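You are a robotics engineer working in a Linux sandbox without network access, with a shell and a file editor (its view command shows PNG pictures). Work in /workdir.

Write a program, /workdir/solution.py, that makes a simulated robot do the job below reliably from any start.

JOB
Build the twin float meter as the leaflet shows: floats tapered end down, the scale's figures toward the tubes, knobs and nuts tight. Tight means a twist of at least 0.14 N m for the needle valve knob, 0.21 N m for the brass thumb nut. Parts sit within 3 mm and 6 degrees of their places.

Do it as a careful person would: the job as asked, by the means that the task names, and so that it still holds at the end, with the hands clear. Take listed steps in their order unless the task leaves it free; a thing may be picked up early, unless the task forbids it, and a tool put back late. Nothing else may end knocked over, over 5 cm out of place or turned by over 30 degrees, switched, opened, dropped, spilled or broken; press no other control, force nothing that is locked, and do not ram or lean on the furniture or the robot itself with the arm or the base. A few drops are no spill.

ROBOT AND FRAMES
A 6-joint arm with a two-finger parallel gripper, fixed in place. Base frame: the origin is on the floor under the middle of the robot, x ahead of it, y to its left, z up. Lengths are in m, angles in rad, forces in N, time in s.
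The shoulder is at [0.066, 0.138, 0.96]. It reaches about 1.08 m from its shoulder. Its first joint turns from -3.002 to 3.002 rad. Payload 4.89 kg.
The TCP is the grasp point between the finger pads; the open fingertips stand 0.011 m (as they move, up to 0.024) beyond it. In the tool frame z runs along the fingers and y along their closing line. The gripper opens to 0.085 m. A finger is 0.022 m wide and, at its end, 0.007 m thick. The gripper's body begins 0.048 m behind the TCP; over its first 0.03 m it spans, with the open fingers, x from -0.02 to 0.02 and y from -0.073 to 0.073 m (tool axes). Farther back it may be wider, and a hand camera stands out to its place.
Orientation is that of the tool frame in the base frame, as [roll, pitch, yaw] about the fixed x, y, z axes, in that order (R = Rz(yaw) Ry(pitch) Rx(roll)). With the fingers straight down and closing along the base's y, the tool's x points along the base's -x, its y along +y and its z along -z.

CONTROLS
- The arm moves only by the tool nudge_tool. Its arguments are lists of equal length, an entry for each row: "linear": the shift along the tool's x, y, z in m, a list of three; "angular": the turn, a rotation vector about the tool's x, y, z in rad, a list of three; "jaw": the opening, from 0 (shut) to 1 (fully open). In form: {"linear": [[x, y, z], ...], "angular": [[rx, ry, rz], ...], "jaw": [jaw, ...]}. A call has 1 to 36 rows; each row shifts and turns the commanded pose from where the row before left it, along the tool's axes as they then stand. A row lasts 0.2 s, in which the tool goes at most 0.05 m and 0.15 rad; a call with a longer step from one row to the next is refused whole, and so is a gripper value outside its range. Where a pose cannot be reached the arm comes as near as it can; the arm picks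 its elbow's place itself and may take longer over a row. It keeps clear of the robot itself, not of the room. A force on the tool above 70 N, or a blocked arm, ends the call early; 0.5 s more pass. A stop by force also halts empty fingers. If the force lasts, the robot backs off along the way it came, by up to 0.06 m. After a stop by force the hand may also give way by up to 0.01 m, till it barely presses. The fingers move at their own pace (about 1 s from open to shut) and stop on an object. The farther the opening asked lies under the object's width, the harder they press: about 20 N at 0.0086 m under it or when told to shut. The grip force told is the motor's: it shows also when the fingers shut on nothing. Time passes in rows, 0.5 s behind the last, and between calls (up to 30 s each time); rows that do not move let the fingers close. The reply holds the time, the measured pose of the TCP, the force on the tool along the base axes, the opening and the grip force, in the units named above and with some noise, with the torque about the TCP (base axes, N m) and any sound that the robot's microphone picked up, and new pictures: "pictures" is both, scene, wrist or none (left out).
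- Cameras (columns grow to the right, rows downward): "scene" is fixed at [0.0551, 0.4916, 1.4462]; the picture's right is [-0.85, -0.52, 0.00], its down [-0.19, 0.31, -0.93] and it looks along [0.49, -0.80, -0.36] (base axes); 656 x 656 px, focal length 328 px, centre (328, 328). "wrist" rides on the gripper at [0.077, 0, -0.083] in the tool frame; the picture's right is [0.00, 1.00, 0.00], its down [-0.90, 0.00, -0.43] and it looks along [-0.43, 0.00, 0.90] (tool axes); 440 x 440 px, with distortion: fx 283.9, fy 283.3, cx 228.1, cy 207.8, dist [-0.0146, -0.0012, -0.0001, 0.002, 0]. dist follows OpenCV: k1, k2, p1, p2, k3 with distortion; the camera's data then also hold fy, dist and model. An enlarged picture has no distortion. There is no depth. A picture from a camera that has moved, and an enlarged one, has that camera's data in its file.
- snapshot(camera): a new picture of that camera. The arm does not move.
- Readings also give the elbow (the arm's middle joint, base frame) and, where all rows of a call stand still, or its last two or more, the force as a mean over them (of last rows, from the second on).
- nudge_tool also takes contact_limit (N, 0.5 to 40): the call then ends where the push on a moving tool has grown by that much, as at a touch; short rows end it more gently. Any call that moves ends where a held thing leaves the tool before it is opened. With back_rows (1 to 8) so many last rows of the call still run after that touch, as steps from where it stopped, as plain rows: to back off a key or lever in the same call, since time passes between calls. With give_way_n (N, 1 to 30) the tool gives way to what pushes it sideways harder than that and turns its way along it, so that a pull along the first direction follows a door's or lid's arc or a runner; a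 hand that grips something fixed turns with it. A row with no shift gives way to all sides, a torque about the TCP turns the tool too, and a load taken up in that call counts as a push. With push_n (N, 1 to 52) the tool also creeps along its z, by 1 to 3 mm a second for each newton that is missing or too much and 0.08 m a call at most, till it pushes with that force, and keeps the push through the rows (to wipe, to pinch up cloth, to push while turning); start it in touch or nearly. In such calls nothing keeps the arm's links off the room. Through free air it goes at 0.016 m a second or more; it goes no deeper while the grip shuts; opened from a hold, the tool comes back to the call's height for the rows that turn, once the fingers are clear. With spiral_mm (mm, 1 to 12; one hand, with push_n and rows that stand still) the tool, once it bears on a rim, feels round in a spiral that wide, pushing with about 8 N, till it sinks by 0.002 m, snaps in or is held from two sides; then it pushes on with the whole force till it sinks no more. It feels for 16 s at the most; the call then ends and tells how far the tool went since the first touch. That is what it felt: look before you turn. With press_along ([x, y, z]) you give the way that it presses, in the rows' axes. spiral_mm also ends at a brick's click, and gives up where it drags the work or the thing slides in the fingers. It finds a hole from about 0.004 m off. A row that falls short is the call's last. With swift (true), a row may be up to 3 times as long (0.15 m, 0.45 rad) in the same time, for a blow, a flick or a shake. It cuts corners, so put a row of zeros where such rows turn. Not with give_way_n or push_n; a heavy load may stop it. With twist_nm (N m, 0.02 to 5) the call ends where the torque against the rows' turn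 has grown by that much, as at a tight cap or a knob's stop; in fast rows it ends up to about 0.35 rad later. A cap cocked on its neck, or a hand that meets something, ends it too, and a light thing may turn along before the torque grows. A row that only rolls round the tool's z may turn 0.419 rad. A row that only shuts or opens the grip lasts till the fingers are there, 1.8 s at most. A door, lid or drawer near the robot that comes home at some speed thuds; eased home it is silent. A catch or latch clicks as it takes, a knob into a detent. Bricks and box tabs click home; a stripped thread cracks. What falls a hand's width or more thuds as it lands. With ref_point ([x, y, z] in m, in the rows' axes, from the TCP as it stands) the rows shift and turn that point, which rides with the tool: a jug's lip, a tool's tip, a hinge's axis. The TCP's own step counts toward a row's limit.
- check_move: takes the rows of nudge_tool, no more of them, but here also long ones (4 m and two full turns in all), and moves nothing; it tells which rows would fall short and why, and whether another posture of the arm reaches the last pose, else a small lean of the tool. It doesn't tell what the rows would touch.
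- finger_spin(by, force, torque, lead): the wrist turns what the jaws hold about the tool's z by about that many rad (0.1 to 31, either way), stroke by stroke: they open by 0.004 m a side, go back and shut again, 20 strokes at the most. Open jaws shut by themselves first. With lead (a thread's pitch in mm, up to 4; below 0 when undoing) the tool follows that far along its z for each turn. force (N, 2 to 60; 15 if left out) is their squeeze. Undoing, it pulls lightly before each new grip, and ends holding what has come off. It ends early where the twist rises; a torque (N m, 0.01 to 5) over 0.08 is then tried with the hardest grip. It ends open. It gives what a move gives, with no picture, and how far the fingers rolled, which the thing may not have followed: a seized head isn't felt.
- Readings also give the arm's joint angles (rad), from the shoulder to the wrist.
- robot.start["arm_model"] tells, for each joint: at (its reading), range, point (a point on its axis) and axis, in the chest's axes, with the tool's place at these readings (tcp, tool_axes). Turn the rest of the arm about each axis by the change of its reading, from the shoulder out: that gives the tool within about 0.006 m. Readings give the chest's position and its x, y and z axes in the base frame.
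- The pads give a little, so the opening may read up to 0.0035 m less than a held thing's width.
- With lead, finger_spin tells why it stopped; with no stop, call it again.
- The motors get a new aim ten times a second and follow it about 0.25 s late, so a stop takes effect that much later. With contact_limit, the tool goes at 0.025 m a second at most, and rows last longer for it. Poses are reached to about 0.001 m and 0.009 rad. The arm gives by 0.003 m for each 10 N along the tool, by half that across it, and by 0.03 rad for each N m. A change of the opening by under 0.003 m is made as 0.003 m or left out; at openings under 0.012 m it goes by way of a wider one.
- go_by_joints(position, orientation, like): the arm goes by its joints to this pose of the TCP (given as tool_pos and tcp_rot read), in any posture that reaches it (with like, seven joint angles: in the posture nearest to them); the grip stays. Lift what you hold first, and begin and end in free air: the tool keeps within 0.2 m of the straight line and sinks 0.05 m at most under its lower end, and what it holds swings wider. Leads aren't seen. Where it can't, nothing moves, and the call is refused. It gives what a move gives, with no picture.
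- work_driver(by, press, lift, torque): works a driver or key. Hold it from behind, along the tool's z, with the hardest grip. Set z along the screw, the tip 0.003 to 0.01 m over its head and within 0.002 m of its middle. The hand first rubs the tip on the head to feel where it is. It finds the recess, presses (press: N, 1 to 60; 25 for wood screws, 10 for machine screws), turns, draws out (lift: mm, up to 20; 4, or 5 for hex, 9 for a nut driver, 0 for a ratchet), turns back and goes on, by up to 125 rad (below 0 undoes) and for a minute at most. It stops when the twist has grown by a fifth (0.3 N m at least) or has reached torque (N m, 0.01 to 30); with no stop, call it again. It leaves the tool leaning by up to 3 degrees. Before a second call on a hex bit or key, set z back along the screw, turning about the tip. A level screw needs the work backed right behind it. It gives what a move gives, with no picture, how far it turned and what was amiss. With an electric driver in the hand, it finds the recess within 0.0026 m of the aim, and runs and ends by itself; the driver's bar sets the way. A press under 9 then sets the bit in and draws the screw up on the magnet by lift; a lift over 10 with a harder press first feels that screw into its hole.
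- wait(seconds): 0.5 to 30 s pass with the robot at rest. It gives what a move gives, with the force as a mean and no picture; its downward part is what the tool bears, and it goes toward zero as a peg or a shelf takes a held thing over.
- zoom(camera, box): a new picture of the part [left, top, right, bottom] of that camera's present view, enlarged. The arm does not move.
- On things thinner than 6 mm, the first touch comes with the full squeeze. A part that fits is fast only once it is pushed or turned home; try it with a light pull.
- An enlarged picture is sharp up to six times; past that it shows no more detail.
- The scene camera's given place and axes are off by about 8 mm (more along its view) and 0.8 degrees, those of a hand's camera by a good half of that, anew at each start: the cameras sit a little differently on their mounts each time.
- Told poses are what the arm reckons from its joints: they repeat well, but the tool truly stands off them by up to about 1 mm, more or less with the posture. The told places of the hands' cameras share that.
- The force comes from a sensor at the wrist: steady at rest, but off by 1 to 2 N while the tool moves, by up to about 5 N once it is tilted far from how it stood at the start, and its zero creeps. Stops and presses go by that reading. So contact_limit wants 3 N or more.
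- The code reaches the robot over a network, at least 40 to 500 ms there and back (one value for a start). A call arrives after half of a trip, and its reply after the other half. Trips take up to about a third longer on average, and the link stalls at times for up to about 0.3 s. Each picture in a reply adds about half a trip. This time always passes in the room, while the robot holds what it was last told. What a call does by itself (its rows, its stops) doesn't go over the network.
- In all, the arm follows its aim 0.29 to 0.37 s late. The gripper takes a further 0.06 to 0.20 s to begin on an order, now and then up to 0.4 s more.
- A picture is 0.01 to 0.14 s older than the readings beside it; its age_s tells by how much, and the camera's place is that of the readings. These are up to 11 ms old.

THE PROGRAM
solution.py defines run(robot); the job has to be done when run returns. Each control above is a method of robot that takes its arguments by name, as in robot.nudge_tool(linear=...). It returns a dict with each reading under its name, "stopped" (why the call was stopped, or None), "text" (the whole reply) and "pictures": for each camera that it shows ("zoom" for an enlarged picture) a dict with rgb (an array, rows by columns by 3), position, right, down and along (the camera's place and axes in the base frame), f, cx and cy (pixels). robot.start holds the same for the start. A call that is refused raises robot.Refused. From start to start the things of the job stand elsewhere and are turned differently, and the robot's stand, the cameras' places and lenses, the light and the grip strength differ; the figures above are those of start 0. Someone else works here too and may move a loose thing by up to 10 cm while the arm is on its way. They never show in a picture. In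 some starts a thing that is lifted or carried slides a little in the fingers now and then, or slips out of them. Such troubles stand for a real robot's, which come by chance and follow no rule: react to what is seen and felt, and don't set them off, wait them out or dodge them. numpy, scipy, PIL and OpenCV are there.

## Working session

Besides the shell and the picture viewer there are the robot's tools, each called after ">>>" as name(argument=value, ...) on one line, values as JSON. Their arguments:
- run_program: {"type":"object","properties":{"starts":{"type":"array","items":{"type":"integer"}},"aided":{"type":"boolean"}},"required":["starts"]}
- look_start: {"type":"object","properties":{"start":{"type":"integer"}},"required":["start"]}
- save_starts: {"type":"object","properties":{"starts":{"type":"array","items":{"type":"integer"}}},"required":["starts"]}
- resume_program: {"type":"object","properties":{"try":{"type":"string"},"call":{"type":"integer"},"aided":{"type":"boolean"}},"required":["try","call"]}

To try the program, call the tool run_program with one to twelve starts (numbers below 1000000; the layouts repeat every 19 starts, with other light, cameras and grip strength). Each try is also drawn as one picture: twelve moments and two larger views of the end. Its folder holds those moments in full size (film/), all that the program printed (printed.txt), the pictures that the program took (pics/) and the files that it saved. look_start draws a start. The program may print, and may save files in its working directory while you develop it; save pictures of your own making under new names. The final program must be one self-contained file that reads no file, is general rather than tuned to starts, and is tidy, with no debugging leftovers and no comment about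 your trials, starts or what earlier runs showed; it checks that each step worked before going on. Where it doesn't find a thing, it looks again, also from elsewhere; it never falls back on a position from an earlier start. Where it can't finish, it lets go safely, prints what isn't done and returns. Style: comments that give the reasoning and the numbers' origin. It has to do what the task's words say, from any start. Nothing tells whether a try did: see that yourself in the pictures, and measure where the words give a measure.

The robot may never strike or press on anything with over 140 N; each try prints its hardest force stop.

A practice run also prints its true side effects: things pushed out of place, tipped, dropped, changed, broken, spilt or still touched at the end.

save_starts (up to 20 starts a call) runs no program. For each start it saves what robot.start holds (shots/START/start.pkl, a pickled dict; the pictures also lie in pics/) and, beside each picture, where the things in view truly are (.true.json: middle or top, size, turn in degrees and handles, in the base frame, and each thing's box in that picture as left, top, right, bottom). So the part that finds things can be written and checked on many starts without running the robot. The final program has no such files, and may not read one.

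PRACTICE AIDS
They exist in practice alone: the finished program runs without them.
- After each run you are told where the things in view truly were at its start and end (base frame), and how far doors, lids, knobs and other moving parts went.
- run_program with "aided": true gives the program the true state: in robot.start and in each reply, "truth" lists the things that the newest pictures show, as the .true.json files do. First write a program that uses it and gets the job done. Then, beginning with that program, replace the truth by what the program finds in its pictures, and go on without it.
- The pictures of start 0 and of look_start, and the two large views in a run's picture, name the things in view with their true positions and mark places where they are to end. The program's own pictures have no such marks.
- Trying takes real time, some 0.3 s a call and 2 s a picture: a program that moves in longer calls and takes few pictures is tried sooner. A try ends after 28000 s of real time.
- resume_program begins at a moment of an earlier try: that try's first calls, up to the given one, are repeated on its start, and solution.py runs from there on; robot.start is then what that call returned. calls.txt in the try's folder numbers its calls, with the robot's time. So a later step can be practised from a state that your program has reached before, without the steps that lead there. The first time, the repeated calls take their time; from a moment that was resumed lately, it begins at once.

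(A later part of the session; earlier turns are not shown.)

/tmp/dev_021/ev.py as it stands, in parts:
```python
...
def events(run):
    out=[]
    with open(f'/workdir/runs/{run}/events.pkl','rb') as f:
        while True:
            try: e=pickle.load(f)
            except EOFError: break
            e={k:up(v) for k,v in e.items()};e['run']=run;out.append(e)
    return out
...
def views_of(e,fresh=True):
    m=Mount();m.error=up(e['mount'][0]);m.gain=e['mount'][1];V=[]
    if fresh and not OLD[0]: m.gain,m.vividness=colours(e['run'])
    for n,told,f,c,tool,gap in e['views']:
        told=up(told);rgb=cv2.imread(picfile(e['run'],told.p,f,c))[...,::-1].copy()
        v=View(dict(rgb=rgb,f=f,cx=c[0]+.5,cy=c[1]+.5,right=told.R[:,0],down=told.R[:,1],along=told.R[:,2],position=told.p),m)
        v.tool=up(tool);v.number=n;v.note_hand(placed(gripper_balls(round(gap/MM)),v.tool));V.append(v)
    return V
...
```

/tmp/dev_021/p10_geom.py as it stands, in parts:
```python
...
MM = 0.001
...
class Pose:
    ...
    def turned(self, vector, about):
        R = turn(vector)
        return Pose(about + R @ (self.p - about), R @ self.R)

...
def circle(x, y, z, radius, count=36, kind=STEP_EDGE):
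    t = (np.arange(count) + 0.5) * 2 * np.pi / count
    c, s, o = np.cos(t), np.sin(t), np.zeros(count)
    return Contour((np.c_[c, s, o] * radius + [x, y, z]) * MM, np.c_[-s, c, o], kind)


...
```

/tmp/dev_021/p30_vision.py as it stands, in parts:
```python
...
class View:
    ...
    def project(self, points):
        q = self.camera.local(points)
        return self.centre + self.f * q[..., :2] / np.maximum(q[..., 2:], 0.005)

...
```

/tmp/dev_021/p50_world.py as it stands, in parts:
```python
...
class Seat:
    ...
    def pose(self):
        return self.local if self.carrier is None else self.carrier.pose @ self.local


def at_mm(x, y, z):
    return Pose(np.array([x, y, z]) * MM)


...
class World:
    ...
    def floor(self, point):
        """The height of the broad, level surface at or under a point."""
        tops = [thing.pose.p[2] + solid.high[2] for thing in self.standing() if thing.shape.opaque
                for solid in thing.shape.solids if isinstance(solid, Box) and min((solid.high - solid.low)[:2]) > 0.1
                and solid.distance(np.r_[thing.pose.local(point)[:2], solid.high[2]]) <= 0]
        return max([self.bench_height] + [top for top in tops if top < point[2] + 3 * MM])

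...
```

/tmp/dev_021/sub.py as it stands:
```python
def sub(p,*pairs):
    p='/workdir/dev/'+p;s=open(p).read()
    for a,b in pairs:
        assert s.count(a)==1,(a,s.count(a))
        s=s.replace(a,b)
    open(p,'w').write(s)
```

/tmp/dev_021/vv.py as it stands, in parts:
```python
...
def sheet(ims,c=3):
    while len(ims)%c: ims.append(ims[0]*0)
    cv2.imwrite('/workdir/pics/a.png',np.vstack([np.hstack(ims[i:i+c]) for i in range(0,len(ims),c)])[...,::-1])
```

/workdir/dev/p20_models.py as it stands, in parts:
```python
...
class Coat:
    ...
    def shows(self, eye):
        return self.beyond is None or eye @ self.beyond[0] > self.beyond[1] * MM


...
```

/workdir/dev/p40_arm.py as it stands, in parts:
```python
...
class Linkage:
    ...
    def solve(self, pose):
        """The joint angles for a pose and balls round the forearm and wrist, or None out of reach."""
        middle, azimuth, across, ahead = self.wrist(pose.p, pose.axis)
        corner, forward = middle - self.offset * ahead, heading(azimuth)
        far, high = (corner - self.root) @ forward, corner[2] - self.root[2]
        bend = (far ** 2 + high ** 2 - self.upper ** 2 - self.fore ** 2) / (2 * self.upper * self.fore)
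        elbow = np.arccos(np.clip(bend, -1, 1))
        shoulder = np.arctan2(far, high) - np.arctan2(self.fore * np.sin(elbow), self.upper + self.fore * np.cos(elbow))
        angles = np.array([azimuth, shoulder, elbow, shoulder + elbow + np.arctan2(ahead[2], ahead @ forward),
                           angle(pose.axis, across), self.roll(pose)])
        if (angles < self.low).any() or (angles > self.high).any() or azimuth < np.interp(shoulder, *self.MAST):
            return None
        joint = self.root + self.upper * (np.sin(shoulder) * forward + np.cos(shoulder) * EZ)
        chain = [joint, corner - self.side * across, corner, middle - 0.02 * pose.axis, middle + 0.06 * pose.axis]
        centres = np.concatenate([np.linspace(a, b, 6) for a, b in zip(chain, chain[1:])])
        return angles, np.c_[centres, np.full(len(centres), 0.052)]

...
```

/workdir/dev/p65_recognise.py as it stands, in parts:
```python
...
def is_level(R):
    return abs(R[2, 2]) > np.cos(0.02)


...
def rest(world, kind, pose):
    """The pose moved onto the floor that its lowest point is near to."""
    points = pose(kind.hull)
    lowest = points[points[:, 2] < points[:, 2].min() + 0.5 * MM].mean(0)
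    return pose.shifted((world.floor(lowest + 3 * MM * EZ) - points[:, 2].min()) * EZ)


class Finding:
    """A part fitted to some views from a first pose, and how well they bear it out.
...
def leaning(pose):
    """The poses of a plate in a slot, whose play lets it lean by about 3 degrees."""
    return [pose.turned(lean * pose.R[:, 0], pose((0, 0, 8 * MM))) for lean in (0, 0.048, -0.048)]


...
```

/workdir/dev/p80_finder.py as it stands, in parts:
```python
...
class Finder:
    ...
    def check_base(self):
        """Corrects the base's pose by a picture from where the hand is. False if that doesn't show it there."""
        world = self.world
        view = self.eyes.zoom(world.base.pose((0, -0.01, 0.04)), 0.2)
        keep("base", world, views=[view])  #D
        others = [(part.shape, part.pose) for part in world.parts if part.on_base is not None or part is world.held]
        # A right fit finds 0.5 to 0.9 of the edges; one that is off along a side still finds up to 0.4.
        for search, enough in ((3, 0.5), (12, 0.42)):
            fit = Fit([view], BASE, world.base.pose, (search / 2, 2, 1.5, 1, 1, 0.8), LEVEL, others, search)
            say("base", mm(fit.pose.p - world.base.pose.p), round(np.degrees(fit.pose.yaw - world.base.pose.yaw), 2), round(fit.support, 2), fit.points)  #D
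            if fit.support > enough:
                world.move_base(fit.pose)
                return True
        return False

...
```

```bash
cd /workdir && awk '$1>=325 && $1<=490' runs/022_start126/log.txt | grep -v "  lower" | cut -c1-260 | head -40; cat dev/vv.py; cat dev/p65_recognise.py
```

```text
   325  135 inspect 2 ['splash guard q0.75 c0.91 s0.30 e0.14 n125 at [287.0, -87.0, 6.0] tilt 90', 'head block q1.65 c0.81 s0.00 e0.83 n254 at [322.0, -68.0, 12.0] tilt 1']
   325  135 FOUND ([322.0, -68.0, 12.0], 1) true [([321.0, -69.0, 12.0], 0)]
   325  135 ===== scale plate 0
   325  135 plan seat 0.25 grip [0.0, 0.0, 90.0] 10 slant 10
   338  137 hover scale plate q1.60 c0.91 s0.00 e0.69 n75 at [233.0, 73.0, 56.0] tilt 0 [0.2, 0.2, -0.0]
   344  140 shut 80.0 36.8 [-0.2  0.6  3. ]
   347  142 DROP scale plate from [233.0, 73.0, 114.0]
   349  143 HEARD ['heard: thud']
   351  144 TROUBLE dropped on purpose []
   353  145 SHORT [-1.5, 1.4, -8.5] [-0. -0.  0.] clock: 352.7
   362  150 inspect 2 ['scale plate q0.21 c0.02 s0.02 e0.20 n122 at [226.0, 199.0, 32.0] tilt 77']
   391  180 guesses scale plate 50 []
   391  180 guesses scale plate 10 []
   391  180 guesses wide sight tube 50 [(np.float64(1.31), [-0.298, 0.001, 0.054]), (np.float64(1.3), [-0.298, 0.001, 0.054]), (np.float64(1.3), [-0.298, 0.001, 0.054]), (np.float64(1.3), [-0.298, 0.001, 0.054]), (np.float64(1.29), [-0.298, 0.001, 0.054])]
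   417  184 inspect 2 ['wide sight tube q1.33 c0.76 s0.00 e0.57 n489 at [-298.0, 1.0, 54.0] tilt 0', 'narrow sight tube q0.89 c0.85 s0.12 e0.19 n489 at [-298.0, 4.0, 54.0] tilt 0']
   488  254 guesses scale plate 50 []
   488  254 guesses scale plate 10 []
   488  254 FOUND None true [([230.0, 72.0, 64.0], 13)]
   488  254 FAILED scale plate it wasn't found
   488  254 ===== splash guard 0
   488  254 plan seat 0.26 grip [0.0, 0.0, 90.0] 10 slant 10
exec(open('/workdir/dev/ev.py').read())
def pic(run,tag,n,k=0,kind=None,key='pose'):
    e=[e for e in events(run) if e['tag']==tag and e['n']==n][0];v=views_of(e)[k];im=v.rgb.copy()
    if kind is not None:
        for q in v.project(cont(v,kind.shape,e[key])): cv2.circle(im,tuple(np.rint(q).astype(int).tolist()),1,(255,0,255),-1)
    return cv2.resize(im,(420,420))
def sheet(ims,c=3):
    while len(ims)%c: ims.append(ims[0]*0)
    cv2.imwrite('/workdir/pics/a.png',np.vstack([np.hstack(ims[i:i+c]) for i in range(0,len(ims),c)])[...,::-1])


# --------------------------------------------------------- recognising parts

@functools.lru_cache(None)
def attitudes(kind):
    """The ways in which a part may stand, lean or lie, as rotations."""
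    # Each entry has a turn about y, then a tilt about x (degrees), and how many headings are tried.
    if kind.turned:
        ways = [(0, 0, 1), (0, 22, 8), (0, 56, 12), (0, 90, 20), (0, 124, 12), (0, 158, 8), (0, 180, 1)]
    else:
        ways = [(0, tilt, 24) for tilt in (0, 90, -90, 180)]
        ways += [(spin, tilt, 16) for tilt in (-70, -45, -20, 20, 45, 70) for spin in range(0, 360, 45)] * kind.plate
        ways += [(spin, tilt, 16) for tilt in (0, 45, 90) for spin in (20, 45, 70, 90)] * kind.mirrored
    return [turn(2 * np.pi * k / count * EZ) @ turn(np.radians(tilt) * EX) @ turn(np.radians(spin) * EY)
            for spin, tilt, count in ways for k in range(count) if 0 <= tilt <= 90 or not kind.mirrored]


def is_level(R):
    return abs(R[2, 2]) > np.cos(0.02)


def apart(kind, a, b):
    """How far apart two poses of a part are, where that is most."""
    return np.linalg.norm(a(kind.hull) - b(kind.hull), axis=1).max()


def in_sight(place, eye, things):
    return not any(blocked(np.array([place + 6 * MM * EZ]), eye, solid, thing.pose)[0]
                   for thing in things for solid in thing.shape.opaque if solid.high[2] > 25 * MM)


def roundness(plan, radius):
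    """The lesser of a blurred map's two curvatures: about 1 on a round patch of that radius, 0 on a line."""
    down, across = np.gradient(cv2.GaussianBlur(plan, (0, 0), radius))
    (a, b), c = np.gradient(down), np.gradient(across, axis=1)
    return 5 * radius ** 2 * np.maximum(-(a + c) / 2 - np.hypot((a - c) / 2, b), 0)


class Evidence:
    """What some views show of the paints, but for what the things that are known account for."""

    def __init__(self, views, known):
        self.views, self.known, self.maps = views, known, {}

    def votes(self, view, paint):
        """For each pixel, from 1 (the paint) to -1 (another); 0 where it tells nothing."""
        if (view, paint) not in self.maps:
            open_to_view = np.ones(view.rgb.shape[:2], np.uint8)
            for thing in self.known:
                for coat in thing.coats:
                    points = thing.pose(coat.points)
                    if coat.paint in (None, paint) and view.camera.local(points)[:, 2].max() > 0.02:
                        cv2.fillConvexPoly(open_to_view, view.outline(points), 0, shift=4)
            self.maps[view, paint] = (2 * view.likeness(paint) - 1) * cv2.erode(open_to_view, np.ones((5, 5)))
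        return self.maps[view, paint]

    def share(self, paint, plan, height):
        """For each place at a height, the share of the views that have the paint there."""
        votes = np.array([plan.draw(view, self.votes(view, paint), height) for view in self.views])
        return np.maximum(votes, 0).sum(0) / np.maximum(np.abs(votes).sum(0), 1.5)

    def spots(self, paint, plan, height, allowed, count=6):
        """The places where the views agree best on a patch of the paint, at about a height."""
        share = self.share(paint, plan, height) * allowed
        if paint is BLACK:
            # The shadows along rims and edges are black too, but they are long, and have no bright cap.
            share = roundness(share + self.share(SILVER, plan, height + 10 * MM) * allowed, 6 * MM / plan.cell)
        else:
            share = cv2.GaussianBlur(share, (0, 0), 3 * MM / plan.cell)
        places = []
        while len(places) < count and share.max() > 0.1:
            # A broad patch gives one place: its middle.
            _, patches = cv2.connectedComponents((share > 0.6 * share.max()).astype(np.uint8))
            patch = patches == patches.flat[share.argmax()]
            places.append(np.r_[plan.places[patch].mean(0), height])
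            share[cv2.dilate(patch.astype(np.uint8), np.ones((round(16 * MM / plan.cell) | 1,) * 2)) > 0] = 0
        return places

    def near(self, place, count=4):
        """The views that show a place, one from each standpoint, those that show it best first."""
        def room(view):
            return min(view.side / 2 - np.abs(view.project(place) - view.side / 2).max(), 0.04 * view.scale(place))
        views = sorted((v for v in self.views if v.shows(place, 6) and in_sight(place, v.camera.p, self.known)),
                       key=room, reverse=True)
        return [v for k, v in enumerate(views)
                if all(np.linalg.norm(v.told.p - w.told.p) > 0.01 for w in views[:k])][:count]


class Shadows:
    """Slides a part's outlines, as the views would cast them on the floor, over the paints there."""
    CELLS = 64

    def __init__(self, evidence, views, kind, place, floor):
        self.kind, self.views, self.place, self.floor = kind, views, place, floor
        self.plan = Plan(place, kind.shape.size * 1.1, kind.shape.size * 2.2 / self.CELLS)
        weights = {coat.paint: coat.weight for coat in kind.coats}
        self.paints = list(weights)
        self.spectra = np.fft.rfft2([[weights[paint] * self.plan.draw(view, evidence.votes(view, paint), floor)
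                                      for paint in self.paints] for view in views])

    def slide(self, R):
        """The votes that the part gathers in an attitude where it gathers most, and its pose there."""
        pose = Pose(self.place - R @ self.kind.shape.middle, R)
        pose = pose.shifted((self.floor - pose(self.kind.hull)[:, 2].min()) * EZ)
        labels = np.zeros((len(self.views), self.CELLS, self.CELLS), np.uint8)
        for view, drawn in zip(self.views, labels):
            eye = view.camera.p
            for coat in self.kind.coats:
                if coat.shows(pose.local(eye)):
                    rays = pose(coat.points) - eye
                    cast = eye[:2] + rays[:, :2] * (self.floor - eye[2]) / np.minimum(rays[:, 2:], -0.02)
                    cells = np.rint(16 * (cast - self.plan.corner) / self.plan.cell).astype(np.int32)
                    cv2.fillConvexPoly(drawn, cv2.convexHull(cells), 1 + self.paints.index(coat.paint), shift=4)
        outlines = labels[:, None] == 1 + np.arange(len(self.paints))[:, None, None]
        votes = np.fft.irfft2((self.spectra * np.fft.rfft2(outlines).conj()).sum((0, 1)))
        reach = self.CELLS // 4
        votes = np.roll(votes, (reach, reach), (0, 1))[:2 * reach + 1, :2 * reach + 1]
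        row, column = np.unravel_index(votes.argmax(), votes.shape)
        return votes.max(), pose.shifted(np.array([column - reach, row - reach, 0]) * self.plan.cell)

    def polish(self, votes, pose):
        """Tries small turns of the part; one that stands level stays so."""
        for step in (0.16, 0.08, 0.04, 0.02):
            axes = [EZ] + [unit(np.cross(pose.axis, EZ)), pose.axis][:0 if is_level(pose.R) else 2 - self.kind.turned]
            for axis in axes:
                tries = [self.slide(turn(s * step * axis) @ pose.R) for s in (-1, 1)]
                votes, pose = max([(votes, pose)] + tries, key=lambda t: t[0])
        return pose


def rest(world, kind, pose):
    """The pose moved onto the floor that its lowest point is near to."""
    points = pose(kind.hull)
    lowest = points[points[:, 2] < points[:, 2].min() + 0.5 * MM].mean(0)
    return pose.shifted((world.floor(lowest + 3 * MM * EZ) - points[:, 2].min()) * EZ)


class Finding:
    """A part fitted to some views from a first pose, and how well they bear it out.

    `cover` is the share of its outline that has the right paint, `spill` the share of the rim
    round it that has its paint too, and `support` the share of its edges that are seen.
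    `votes` is the sum of all votes within its outline.
    """

    def __init__(self, evidence, views, kind, pose, stiffness, search):
        others = [(thing.shape, thing.pose) for thing in evidence.known
                  if np.linalg.norm(thing.middle - pose.p) < thing.shape.size / 2 + 0.12]
        wide = max(kind.shape.size / 30 / MM, 2.5)
        fit = Fit(views, kind.shape, pose, (wide, 0.8 * wide, 0.6 * wide, 1.5, 1.5, 1, 1), stiffness, others, search)
        self.kind, self.pose, self.support, self.points = kind, fit.pose, fit.support, fit.points
        inside, outside = [[0]], [[-1]]
        for view, slack in zip(views, fit.slack):
            pose, labels = fit.pose.shifted(slack), np.zeros(view.rgb.shape[:2], np.uint8)
            for k, coat in enumerate(kind.coats):
                if coat.shows(pose.local(view.camera.p)):
                    cv2.fillConvexPoly(labels, view.outline(pose(coat.points)), k + 1, shift=4)
            scale = view.scale(pose(kind.shape.middle))
            rim = cv2.dilate(labels, np.ones((round(6 * MM * scale) | 1,) * 2)) > 0
            free, stride = np.isinf(view.hand_depth), max(round((scale * 0.7 * MM) ** 2), 1)
            inside += [evidence.votes(view, coat.paint)[(labels == k + 1) & free][::stride].repeat(coat.weight)
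                       for k, coat in enumerate(kind.coats)]
            outside.append(evidence.votes(view, kind.paint)[rim & (labels == 0) & free][::stride])
        self.cover, self.spill = (np.maximum(v, 0).sum() / max(np.abs(v).sum(), 0.5 * len(v))
                                  for v in map(np.concatenate, (inside, outside)))
        self.votes = np.concatenate(inside).sum()
        self.discord = 0.1 * np.mean((fit.slack ** 2).sum(1)) / (2 * MM) ** 2
        # What shows less than a third of its edges proves little.
        whole = sum(len(kind.shape.contour(fit.pose.local(view.camera.p)).points) for view in views)
        self.quality = (self.cover - self.spill + self.support - self.discord) * min(3 * self.points / whole, 1)

    @property
    def middle(self):
        return self.pose(self.kind.shape.middle)


def resting(world, evidence, views, kind, pose, search):
    """The finding for a loose part: it stays on its floor, and level if it was."""
    tilting = 1e5 if is_level(pose.R) else 0
    finding = Finding(evidence, views, kind, pose, (0, 0, 1e3, tilting, tilting, 0), search)
    settled = rest(world, kind, finding.pose)
    if abs(settled.p[2] - finding.pose.p[2]) > 0.5 * MM:
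        finding = Finding(evidence, views, kind, settled, (0, 0, 1e3, tilting, tilting, 0), 4)
    return finding


WELL_SEEN = 0.65  # a right pose shows 0.7 to 0.9 of an opaque part's edges, a wrong one about 0.3


def likeliest(findings):
    """Edges that are found count for a pose and those that are missing against it, however many it has."""
    points, votes = max(f.points for f in findings), max(max(f.votes for f in findings), 1)
    # A plate that is seen edge on covers little, and so easily has the right paint all over.
    return max(findings, key=lambda f: (f.votes / votes - f.discord if f.kind.plate else f.quality - f.support)
               + (f.support - 0.3) * f.points / points + 0.04 * is_level(f.pose.R))


def shaken(world, evidence, views, finding):
    """Fits again from attitudes close by while many edges are missing: the fit may have caught on wrong ones."""
    kind = finding.kind
    for step in np.array([9, 14]) * MM / kind.shape.size:
        if finding.support > WELL_SEEN:
            break
        axes = [heading(k * np.pi / 3) for k in range(6)] + [s * EZ for s in (-1, -0.5, 0.5, 1) if not kind.turned]
        poses = [rest(world, kind, finding.pose.turned(step * axis, finding.middle)) for axis in axes]
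        finding = likeliest([finding] + [resting(world, evidence, views, kind, pose, 4) for pose in poses])
    upright = EZ * np.sign(finding.pose.axis[2])
    if not is_level(finding.pose.R) and angle(finding.pose.axis, upright) < 0.2:
        pose = rest(world, kind, finding.pose.turned(swing(finding.pose.axis, upright), finding.middle))
        finding = likeliest([finding, resting(world, evidence, views, kind, pose, 4)])
    return finding


def bedded(kind, pose, heights):
    """The pose in which a plate would lie on ground of some heights: on the lowest plane that clears them all."""
    middle, up = pose(kind.shape.middle), pose.R[:, 1] * np.sign(pose.R[2, 1])
    points = pose(np.array(list(itertools.product(range(-38, 39, 4), [0], range(2, 103, 4)))) * MM)
    terms = np.c_[(middle - points)[:, :2], np.ones(len(points))]
    plane = linprog((0, 0, 1), -terms, -heights(points), bounds=(None, None)).x
    return pose.turned(swing(up, np.r_[plane[:2], 1]), middle).shifted((plane[2] + 2 * MM - middle[2]) * EZ)


def toppled(world, evidence, views, finding):
    """A plate may also lie or lean on other things: it is tried lying higher up, and in all poses round its top."""
    kind, obstacles = finding.kind, world.obstacles()
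    balls = Thing(kind.name, kind.shape).balls() * [1, 1, 1, 0.5]

    def afloat(pose):
        return Finding(evidence, views, kind, pose, (0, 0, 0, 0, 0, 0), 4)

    def touches(pose, within):
        return abs(obstacles.clearance(placed(balls, pose))) < within

    findings = [finding, afloat(finding.pose)]
    for height in world.floor(finding.middle) + np.array([0, 8, 16, 24]) * MM:
        shadows = Shadows(evidence, views, kind, finding.pose(kind.coats[-1].points).mean(0) / 2 + finding.middle / 2, height)
        lying = max((shadows.slide(R) for R in attitudes(kind) if abs(R[2, 1]) > 0.99), key=lambda t: t[0])
        findings.append(afloat(shadows.polish(*lying)))
    pose = likeliest(findings).pose
    poses = [pose.turned(a * pose.R[:, 0], pose((0, 0, 99 * MM))) for a in np.arange(0.1, 6.2, 0.1)]
    findings += [afloat(pose) for pose in poses if touches(pose, 7 * MM)]
    best = likeliest([f for f in findings if touches(f.pose, 4 * MM)] or findings)
    if abs(best.pose.R[2, 1]) < 0.85:
        return best
    # What it lies on tells its slope better than the pictures do; but it may only just miss that.
    lying = likeliest([Finding(evidence, views, kind, bedded(kind, best.pose, under), (0, 0, 1e5, 1e7, 1e7, 0), 6)
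                       for under in (obstacles.tops, lambda points: np.full(len(points), world.floor(best.middle)))])
    return lying if lying.quality > best.quality - 0.15 or apart(kind, lying.pose, best.pose) < 6 * MM else best


def leaning(pose):
    """The poses of a plate in a slot, whose play lets it lean by about 3 degrees."""
    return [pose.turned(lean * pose.R[:, 0], pose((0, 0, 8 * MM))) for lean in (0, 0.048, -0.048)]


def red_corner(views, pose):
    """How well the views bear out the red corner that the scale has on its face, at a pose."""
    corner = pose(segment((-36, -2, 99), (-18, -2, 99), 9).points)
    return sum((view.sample(view.likeness(RED), view.project(corner)[None]) - 0.3).mean()
               for view in views if pose.local(view.camera.p)[1] < -0.05 and view.shows(corner).all())


def facing(world, views, kind, pose):
    """Of the poses in which a plate has the same outline, the one that it is taken to have."""
    if kind is GUARD:
        # Its faces are alike: the one that is to the front, or else on top, counts as its front.
        return max(pose, pose @ level_pose((0, 0, 0), np.pi), key=lambda p: p.R[:, 1] @ (world.base.pose.R[:, 1] - EZ))
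    # Where no mark shows, it has turned the least since it was last seen.
    poses = [pose] + [pose.turned(np.pi * axis, pose(kind.shape.middle)) for axis in pose.R.T]
    return max(poses, key=lambda p: red_corner(views, p) + 0.02 * np.trace(p.R @ world.attitude.T))


def recognise(world, evidence, kind, place, thorough=True):
    """The best finding for a part of a kind that may be near a place, or None without a view of it."""
    holders = [seat.pose for seat in world.holders
               if kind in seat.kinds and np.linalg.norm(seat.pose(kind.shape.middle) - place) < 15 * MM]
    if kind.plate:
        holders = [pose for holder in holders for pose in leaning(holder)]
    if not evidence.near(place):
        return None
    for ways in (attitudes(kind)[::3], attitudes(kind))[:1 + thorough]:
        views = evidence.near(place)
        shadows = Shadows(evidence, views, kind, place, world.floor(place))
        tries = sorted((shadows.slide(R) for R in ways), key=lambda t: -t[0])
        votes, pose = tries[0]
        if votes > 0 and evidence.near(pose(kind.shape.middle)):
            place = pose(kind.shape.middle)
    # Either end up is always tried, and the best few of the other attitudes that differ from each other.
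    level, tilted = [], []
    for votes, pose in tries:
        picks, most = (level, 1 + thorough) if is_level(pose.R) else (tilted, 1 + 2 * thorough)
        if len(picks) < most and all(angle(pose.axis, other.axis) > 0.6 for other in picks):
            picks.append(shadows.polish(votes, pose))
    search = 2 + kind.shape.size / 15 / MM
    held, level, tilted = ([resting(world, evidence, views, kind, pose, search) for pose in poses]
                           for poses in (holders, level, tilted))
    findings = [likeliest(group) for group in (level + held, tilted) if group]
    if thorough and likeliest(findings).support < WELL_SEEN:
        findings = [shaken(world, evidence, views, finding) for finding in findings]
    best = likeliest(findings)
    if kind.plate:
        slotted = [f for f, holder in zip(held, holders)
                   if abs(holder.local(f.pose.p)[1]) < 2.5 * MM and f.quality > max(best.quality - 0.15, 0.9)]
        if slotted:
            best = likeliest(slotted)
        elif thorough:
            best = toppled(world, evidence, views, best)
        best.pose = facing(world, views, kind, best.pose)
    return best
```

```bash
cd /workdir && cat > /tmp/a.py <<'EOF'
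exec(open('/workdir/dev/vv.py').read())
run='022_start126'
E=[e for e in events(run)]
ims=[]
for e in E:
    if e['n'] in (150,) : 
        print(e['tag'],e['n'],e.get('place'))
        ims+= [cv2.resize(v.rgb,(420,420)) for v in views_of(e)]
e=[e for e in E if e['tag']=='survey' and e['n']>150][0]
V=views_of(e);B=e['bench'];p=B(np.array([230,72,64])*MM)
for v in V:
    if v.shows(p,10):
        im=v.rgb.copy();cv2.circle(im,tuple(np.rint(v.project(p)).astype(int).tolist()),4,(255,0,255),-1);ims.append(cv2.resize(im,(420,420)))
sheet(ims)
EOF
OMP_NUM_THREADS=1 python3 /tmp/a.py; cat dev/ev.py
```

```text
inspect 150 [ 0.62533107 -0.6238892   0.78775243]
# rebuilds worlds and views from a run's events.pkl
exec(open('/workdir/dev/lib.py').read())
class R_: pass
def up(x): return Pose(x[1],x[2]) if isinstance(x,tuple) and len(x)==3 and isinstance(x[0],str) and x[0]=='pose' else x
def events(run):
    out=[]
    with open(f'/workdir/runs/{run}/events.pkl','rb') as f:
        while True:
            try: e=pickle.load(f)
            except EOFError: break
            e={k:up(v) for k,v in e.items()};e['run']=run;out.append(e)
    return out
import json
@functools.lru_cache(None)
def picindex(run):
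    fs=sorted(glob.glob(f'/workdir/runs/{run}/pics/*_zoom.json'));js=[json.load(open(f)) for f in fs]
    js=[j.get('camera',j) if isinstance(j.get('camera'),dict) else j for j in js]
    return fs,np.array([[*np.multiply(j['position'],1e4),j['f'],j['cx'],j['cy']] for j in js])
def picfile(run,p,f,c):
    fs,A=picindex(run);d=np.abs(A-[*(p*1e4),f,c[0]+.5,c[1]+.5]).sum(1);assert d.min()<3,d.min()
    return fs[d.argmin()][:-4]+'png'
OLD=[False]
@functools.lru_cache(None)
def colours(run):
    s=[e for e in events(run) if e['tag']=='survey'][0];V=views_of(s,False);m=Mount()
    balance(m,V,[t for t in world_of(s).things if t.name=='tray']);return m.gain,m.vividness
def views_of(e,fresh=True):
    m=Mount();m.error=up(e['mount'][0]);m.gain=e['mount'][1];V=[]
    if fresh and not OLD[0]: m.gain,m.vividness=colours(e['run'])
    for n,told,f,c,tool,gap in e['views']:
        told=up(told);rgb=cv2.imread(picfile(e['run'],told.p,f,c))[...,::-1].copy()
        v=View(dict(rgb=rgb,f=f,cx=c[0]+.5,cy=c[1]+.5,right=told.R[:,0],down=told.R[:,1],along=told.R[:,2],position=told.p),m)
        v.tool=up(tool);v.number=n;v.note_hand(placed(gripper_balls(round(gap/MM)),v.tool));V.append(v)
    return V
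def world_of(e):
    r=R_();r.start=pickle.load(open('/workdir/shots/0/start.pkl','rb'));w=World(r)
    w.arm.pose=w.arm.aim=e['tool'];w.arm.gap=e['gap'];w.in_hand=e['in_hand']
    for name,tube,pose,mounted in e['things']:
        pose=up(pose)
        if name=='meter base': w.base.pose=pose
        elif name=='leaflet': w.things.append(Thing(name,LEAFLET,pose,LEAFLET_COATS))
        elif name=='tray':
            t=Thing(name,TUBE_TRAY if tube else FRAME_TRAY,pose);w.things.append(t)
            w.holders+=[Seat([kind], at_mm(x, y, TRAY_FLOOR), t, 12) for kind, (x, y, _) in zip((WIDE_TUBE, NARROW_TUBE), TUBE_HOLDERS)] if tube else [Seat([SCALE, GUARD], at_mm(0, y, TRAY_FLOOR), t, 16) for y in (SCALE_HOLDER, GUARD_HOLDER)]
        elif name in KINDS:
            p=Part(KINDS[name],pose);w.parts.append(p)
            if mounted: p.on_base=w.base.pose.inverse()@pose
            if name==e['held'] and w.held is None: w.held=p
    return w
def cont(v,shape,pose,others=()): return seen_contour(v,shape,pose,others).points
```

View /workdir/pics/a.png

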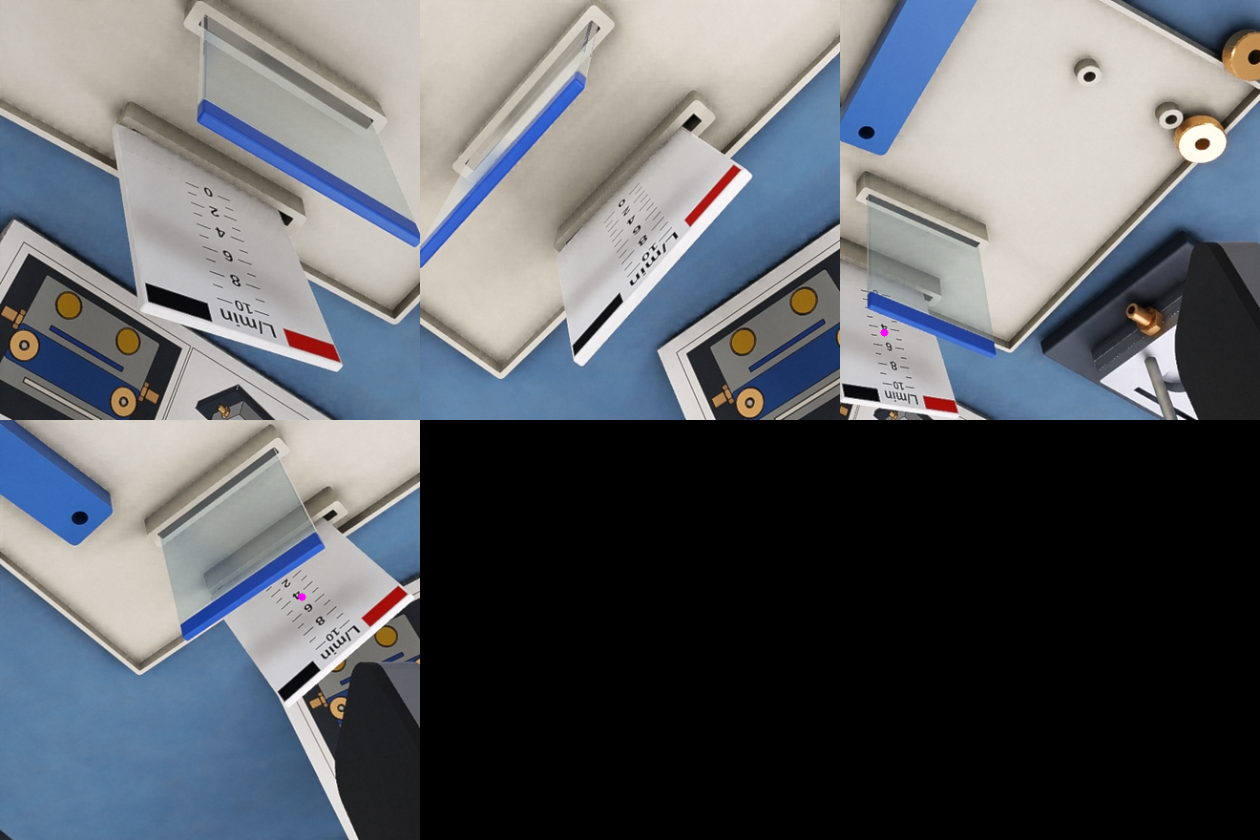

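```bash
cd /workdir && cp -r dev /tmp/dev_022 && cat > /tmp/e.py <<'EOF'
exec(open('/workdir/dev/sub.py').read())
sub('p40_arm.py',
("""        joint = self.root + self.upper""","""        # Low down and this near, the wrist would meet the pedestal.
        if far < 0.29 and high < -0.04:
            return None
        joint = self.root + self.upper"""))
sub('p65_recognise.py',
('''def resting(world, evidence, views, kind, pose, search):
    """The finding for a loose part: it stays on its floor, and level if it was."""
    tilting = 1e5 if is_level(pose.R) else 0
    finding = Finding(evidence, views, kind, pose, (0, 0, 1e3, tilting, tilting, 0), search)
    settled = rest(world, kind, finding.pose)
    if abs(settled.p[2] - finding.pose.p[2]) > 0.5 * MM:
        finding = Finding(evidence, views, kind, settled, (0, 0, 1e3, tilting, tilting, 0), 4)
    return finding
''','''def sliding(evidence, views, kind, pose, search):
    """The finding for a part that keeps its height, and stays level if it was."""
    tilting = 1e5 if is_level(pose.R) else 0
    return Finding(evidence, views, kind, pose, (0, 0, 1e3, tilting, tilting, 0), search)


def resting(world, evidence, views, kind, pose, search):
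    """The finding for a loose part, which stays on its floor."""
    finding = sliding(evidence, views, kind, pose, search)
    settled = rest(world, kind, finding.pose)
    return sliding(evidence, views, kind, settled, 4) if abs(settled.p[2] - finding.pose.p[2]) > 0.5 * MM else finding
'''),
('''def red_corner(views, pose):''','''def cocked(pose):
    """The poses of a plate with one corner down in a slot, and its lower edge on the slot's end, 16 mm higher."""
    return [(pose @ at_mm(s * (run - 81), 0, 0)).turned(s * np.arctan2(16, run) * pose.R[:, 1], pose((s * (run - 41) * MM, 0, 0)))
            for run in (76, 62, 48) for s in (-1, 1)]


def red_corner(views, pose):'''),
('''- place) < 15 * MM]
    if kind.plate:
        holders = [pose for holder in holders for pose in leaning(holder)]''','''- place) < kind.shape.size / 4]
    if kind.plate:
        holders = [pose for holder in holders for pose in leaning(holder) + cocked(holder)]'''),
('''    held, level, tilted = ([resting(world, evidence, views, kind, pose, search) for pose in poses]
                           for poses in (holders, level, tilted))
''','''    held = [sliding(evidence, views, kind, pose, search) for pose in holders]
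    level, tilted = ([resting(world, evidence, views, kind, pose, search) for pose in poses] for poses in (level, tilted))
'''))
sub('p80_finder.py',
('''        others = [(part.shape, part.pose) for part in world.parts if part.on_base is not None or part is world.held]
''','''        others = [(part.shape, part.pose) for part in world.parts if part.on_base is not None]
        if world.held is not None:
            others.append((world.held.shape, world.arm.pose @ world.in_hand))
'''),
('''            if fit.support > enough:
''','''            if world.held is SCALE_HELD:
                pass
            if fit.support > enough:
'''))
EOF
python3 /tmp/e.py; grep -h " base \[" runs/021_start*/log.txt | awk '{print $NF}' | sort -n | head -20 | tr '\n' ' '; sed -n 1,400p dev/p30_vision.py
```

```text
0 0 0 0 0 0 0 0 0 38 39 39 42 42 43 43 44 48 48 49 

# ------------------------------------------------------------------ pictures

FAINT = 0.006  # the faintest edge, in tone per pixel: about twice what grain gives


class View:
    """A picture without distortion, and where its camera stood.

    The camera's frame has x to the picture's right, y down and z along the view. The mount is
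    shared by all views of one camera.
    """
    SECTORS = 8

    def __init__(self, picture, mount):
        self.rgb, self.mount = picture["rgb"], mount
        self.f, self.centre = picture["f"], np.array([picture["cx"], picture["cy"]]) - 0.5
        u, _, vt = np.linalg.svd(np.c_[picture["right"], picture["down"], picture["along"]])
        self.told = Pose(picture["position"], u @ vt)
        self.side = self.rgb.shape[0]
        # A root evens out the contrast between dark and bright parts of the picture.
        self.tone = cv2.GaussianBlur((self.rgb.astype(np.float32) / 255 + 0.03) ** 0.7, (0, 0), 0.8)
        self.hand_depth = np.full(self.rgb.shape[:2], np.inf, np.float32)
        self.hsv = None

    def likeness(self, paint):
        """How much each pixel looks like the paint, from 0 to 1."""
        if self.hsv is None:
            balanced = cv2.GaussianBlur(self.rgb * (self.mount.gain / 255).astype(np.float32), (0, 0), 1.2)
            self.hsv = cv2.cvtColor(balanced, cv2.COLOR_RGB2HSV)
            self.hsv[..., 0] = (self.hsv[..., 0] + 60) % 360 - 60
            self.hsv[..., 1] = 1 - np.abs(1 - self.hsv[..., 1]) ** self.mount.vividness
        # The median drops the thin seams in which two other colours mix to this one.
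        return cv2.medianBlur(paint.likeness(self.hsv), 5)

    def edge_maps(self):
        """For step edges and dark lines, and for each sector of their normal: where they are, 0 to 255."""
        dx, dy = (cv2.Sobel(self.tone, -1, *order, scale=1 / 8) for order in ((1, 0), (0, 1)))
        strength, grey = np.sqrt((dx ** 2 + dy ** 2).sum(2)) + 1e-6, self.tone.mean(2)
        crest = (strength / cv2.dilate(strength, np.ones((5, 5)))) ** 4 * np.minimum(strength / (4 * FAINT), 1)
        maps = np.zeros((2, self.SECTORS, *grey.shape), np.uint8)
        for k in range(self.SECTORS):
            x, y, _ = heading(np.pi * k / self.SECTORS).tolist()
            beside = [cv2.warpAffine(grey, np.array([[1, 0, s * x], [0, 1, s * y]]), grey.shape,
                                     borderMode=cv2.BORDER_REPLICATE) for s in (-2, 2)]
            step = crest * (((x * dx + y * dy) ** 2).sum(2) / strength ** 2) ** 4
            line = np.clip((np.minimum(*beside) - grey - FAINT) / (4 * FAINT), 0, 1)
            for kind, found in ((STEP_EDGE, step), (DARK_LINE, line)):
                maps[kind, k] = 255 * cv2.GaussianBlur(cv2.dilate(found, np.ones((3, 3))), (0, 0), 1)
        return maps

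    def outline(self, points):
        """The convex outline of points in the picture, in sixteenths of a pixel."""
        return cv2.convexHull(np.rint(16 * np.clip(self.project(points), -5e4, 5e4)).astype(np.int32))

    def note_hand(self, balls):
        """Marks how far off the hand is wherever it is in the picture."""
        depth, pixels = self.camera.local(balls[:, :3])[:, 2], self.project(balls[:, :3])
        radii = (1.7 * MM + 2.5 * balls[:, 3]) * self.f / np.maximum(depth, 0.01)
        inside = (depth > 0.03) & (np.abs(pixels - self.side / 2).max(1) < self.side / 2 + radii)
        for k in sorted(np.flatnonzero(inside), key=lambda k: -depth[k]):
            cv2.circle(self.hand_depth, np.rint(pixels[k]).astype(int).tolist(), int(radii[k]) + 1, float(depth[k]), -1)

    @property
    def camera(self):
        return self.told @ self.mount.error

    def project(self, points):
        q = self.camera.local(points)
        return self.centre + self.f * q[..., :2] / np.maximum(q[..., 2:], 0.005)

    def scale(self, point):
        """Pixels per metre at a point."""
        return self.f / max(self.camera.local(point)[2], 0.005)

    def rays(self, pixels):
        flat = (np.asarray(pixels, float) - self.centre) / self.f
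        return unit(np.concatenate([flat, np.ones_like(flat[..., :1])], -1)) @ self.camera.R.T

    def on_plane(self, pixels, height):
        eye, rays = self.camera.p, self.rays(pixels)
        return eye + rays * (height - eye[2]) / np.minimum(rays[..., 2:], -0.02)

    def shows(self, points, border=2):
        """Which points fall inside the picture and aren't behind the gripper."""
        pixels = self.project(points)
        inside = ((pixels > border) & (pixels < self.side - 1 - border)).all(-1)
        at = np.clip(np.rint(pixels), 0, self.side - 1).astype(int)
        depth = self.camera.local(points)[..., 2]
        return inside & (depth > 0.01) & (depth < self.hand_depth[at[..., 1], at[..., 0]])

    def sample(self, image, pixels):
        pixels = np.asarray(pixels, np.float32)
        return cv2.remap(image, pixels[..., 0], pixels[..., 1], cv2.INTER_LINEAR, borderMode=cv2.BORDER_REPLICATE)


class Mount:
    """What is learnt about a camera: how it sits against its told place, and what makes its colours true."""

    def __init__(self):
        self.error, self.gain, self.vividness = Pose(), np.ones(3), 1.0


def seen_contour(view, shape, pose, others=()):
    """The shape's contour in the outer frame, less what the other (shape, pose) pairs hide."""
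    eye = view.camera.p
    contour = shape.contour(pose.local(eye)).placed(pose)
    contour = contour[view.shows(contour.points)]
    for other, place in others:
        for solid in other.opaque:
            contour = contour[~blocked(contour.points, eye, solid, place, skin=-0.5 * MM)]
    return contour


class Match:
    """For each point of a contour, the picture's edge that lies across it within reach (m)."""

    def __init__(self, view, contour, reach):
        self.view, self.points = view, contour.points
        pixels = view.project(contour.points)
        along = unit(view.project(contour.points + 1e-4 * contour.tangents) - pixels)
        self.normals = np.c_[-along[:, 1], along[:, 0]]
        self.scale = view.scale(contour.points.mean(0))
        span = max(reach * self.scale, 2.0)
        steps = np.arange(-int(span) - 3, int(span) + 4)
        across = pixels[:, None] + steps[:, None] * self.normals[:, None]
        tone = sum(view.sample(view.tone, across + s * along[:, None]) for s in (-2, 0, 2)) / 3
        step = np.linalg.norm(tone[:, 3:-1] - tone[:, 1:-3], axis=2) / 2
        grey = tone.mean(2)
        line = (np.minimum(grey[:, :-4], grey[:, 4:]) - grey[:, 2:-2]) / 1.5
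        response = np.where((contour.kinds == DARK_LINE)[:, None], line, step)
        left, middle, right = response[:, :-2], response[:, 1:-1], response[:, 2:]
        offsets = steps[3:-3]
        peak = (middle >= left) & (middle > right) & (middle > FAINT)
        merit = peak * np.maximum(middle, 0) ** 0.5 * np.exp(-(offsets / span) ** 2)
        rows, best = np.arange(len(pixels)), merit.argmax(1)
        a, b, c = left[rows, best], middle[rows, best], right[rows, best]
        found = merit[rows, best] > 0
        self.offsets = found * (offsets[best] + np.clip(0.5 * (a - c) / np.minimum(a - 2 * b + c, -1e-9), -1, 1))
        self.strength = found * np.clip(b / (4 * FAINT), 0, 1)
        self.targets = pixels + self.offsets[:, None] * self.normals

    def weights(self, spread):
        """Weights that fade for edges farther off than the spread (m)."""
        return self.strength / (1 + (self.offsets / max(spread * self.scale, 0.6)) ** 2) ** 2

    def slopes(self, about):
        """How each offset (m) shrinks with a shift and a turn of the contour about a point."""
        camera = self.view.camera
        q = camera.local(self.points)
        n = self.normals
        push = np.c_[n, -(n * q[:, :2]).sum(1) / q[:, 2]] @ camera.R.T * (self.view.f / self.scale / q[:, 2:])
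        return np.c_[push, np.cross(self.points - about, push)]


class Fit:
    """Moves a pose till the shape's contour lies on the pictures' edges.

    `reaches` (mm) narrow from round to round; before them, each picture is searched as far as
    `search` (mm) for where the contour fits as a whole. `stiffness` ties the shifts and turns
    along `axes` to the first pose, each worth so many edge points (turns as if on a 10 mm
    arm). Told places are off by up to 1 mm with the posture, so each view keeps a small shift of
    its own, in `slack`. `support` is the share of the contour that lies on edges.
    """
    LEVER = np.array([1, 1, 1, 0.01, 0.01, 0.01]) ** 2
    SLACK_STIFFNESS = 3.0

    def __init__(self, views, shape, pose, reaches, stiffness=(0, 0, 0, 0, 0, 0), others=(), search=0, axes=np.eye(3)):
        self.views, self.shape, self.others, self.first = views, shape, others, pose
        self.pose, self.slack, self.support, self.points = pose, np.zeros((len(views), 3)), 0.0, 0
        both = np.kron(np.eye(2), axes)
        self.ties = np.eye(6 + 3 * len(views)) * (self.SLACK_STIFFNESS if len(views) > 1 else 1e4)
        self.ties[:6, :6] = both * (stiffness * self.LEVER) @ both.T
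        if search:
            self.slack += [self.search(view, search * MM) for view in views]
        for reach in reaches:
            self.step(reach * MM)

    def search(self, view, reach):
        contour, middle = seen_contour(view, self.shape, self.pose, self.others), self.pose(self.shape.middle)
        if len(contour.points) < 6:
            return np.zeros(3)
        span = int(min(reach * view.scale(middle), 80)) + 1
        pixels = view.project(contour.points)
        along = view.project(contour.points + 1e-4 * contour.tangents) - pixels
        sectors = np.rint(np.arctan2(along[:, 0], -along[:, 1]) / np.pi * view.SECTORS).astype(int) % view.SECTORS
        maps, total = np.pad(view.edge_maps, [(0, 0), (0, 0), (span, span), (span, span)]), 0.0
        for kind, sector, (column, row) in zip(contour.kinds, sectors, np.rint(pixels).astype(int)):
            total = total + maps[kind, sector, row:row + 2 * span + 1, column:column + 2 * span + 1].astype(np.float32)
        # Of two places that fit alike, the nearer wins.
        away = np.indices(total.shape)[::-1] - span
        best = (total * (1 - 0.15 * (away ** 2).sum(0) / span ** 2)).argmax()
        return view.camera.R[:, :2] @ away.reshape(2, -1)[:, best] / view.scale(middle)

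    def step(self, reach):
        middle, count = self.pose(self.shape.middle), len(self.views)
        gone = np.r_[middle - self.first(self.shape.middle), turn_vector(self.pose.R @ self.first.R.T), self.slack.ravel()]
        normal, pull = self.ties + 0.1 * np.diag(np.r_[self.LEVER, np.ones(3 * count)]), -self.ties @ gone
        supports = [[0.0]]
        for k, view in enumerate(self.views):
            contour = seen_contour(view, self.shape, self.pose.shifted(self.slack[k]), self.others)
            if len(contour.points) >= 6:
                match = Match(view, contour, reach)
                weights, slopes = match.weights(reach / 2), match.slopes(middle + self.slack[k])
                slopes = np.c_[slopes, np.kron(np.eye(count)[k], slopes[:, :3])]
                normal += slopes.T @ (slopes * weights[:, None])
                pull += slopes.T @ (weights * match.offsets / match.scale)
                supports.append(match.weights(0.35 * MM))
        step = np.linalg.solve(normal, pull)
        self.pose, self.slack = self.pose.turned(step[3:6], middle).shifted(step[:3]), self.slack + step[6:].reshape(-1, 3)
        supports = np.concatenate(supports)
        self.support, self.points = float(supports.mean()), len(supports)


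class Plan:
    """A square grid over a level plane, on which pictures are redrawn as if seen from above."""

    def __init__(self, middle, half, cell):
        self.cell, self.corner = cell, np.asarray(middle[:2]) - half
        count = round(2 * half / cell)
        self.places = self.corner + cell * np.dstack(np.meshgrid(np.arange(count), np.arange(count)))

    def at(self, height):
        return np.dstack([self.places, np.full(self.places.shape[:2], height)])

    def draw(self, view, image, height, unseen=0.0):
        points = self.at(height)
        drawn = view.sample(image.astype(np.float32), view.project(points))
        drawn[~view.shows(points)] = unseen
        return drawn

    def find(self, drawn, pattern, yaws):
        """Where a pattern fits best, as (likeness, x, y, yaw); it lists rectangles (x0, x1, y0, y1, value)."""
        best = (-np.inf,)
        half = int(np.hypot(*np.abs([r[:4] for r in pattern]).reshape(-1, 2, 2).max((0, 2))) * MM / self.cell) + 1
        around = np.dstack(np.meshgrid(*[np.arange(-half, half + 1)] * 2)) * self.cell / MM
        for yaw in yaws:
            x, y = np.moveaxis(around @ turn(yaw * EZ)[:2, :2], -1, 0)
            kernel = np.zeros(x.shape, np.float32)
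            for x0, x1, y0, y1, value in pattern:
                kernel[(x > x0) & (x < x1) & (y > y0) & (y < y1)] = value
            # The light and the dark part of the pattern count the same.
            kernel /= np.where(kernel > 0, kernel[kernel > 0].sum(), -kernel[kernel < 0].sum())
            _, likeness, _, (column, row) = cv2.minMaxLoc(cv2.filter2D(drawn, -1, kernel, borderType=cv2.BORDER_CONSTANT))
            best = max(best, (likeness, *self.places[row, column], yaw))
        return best
```

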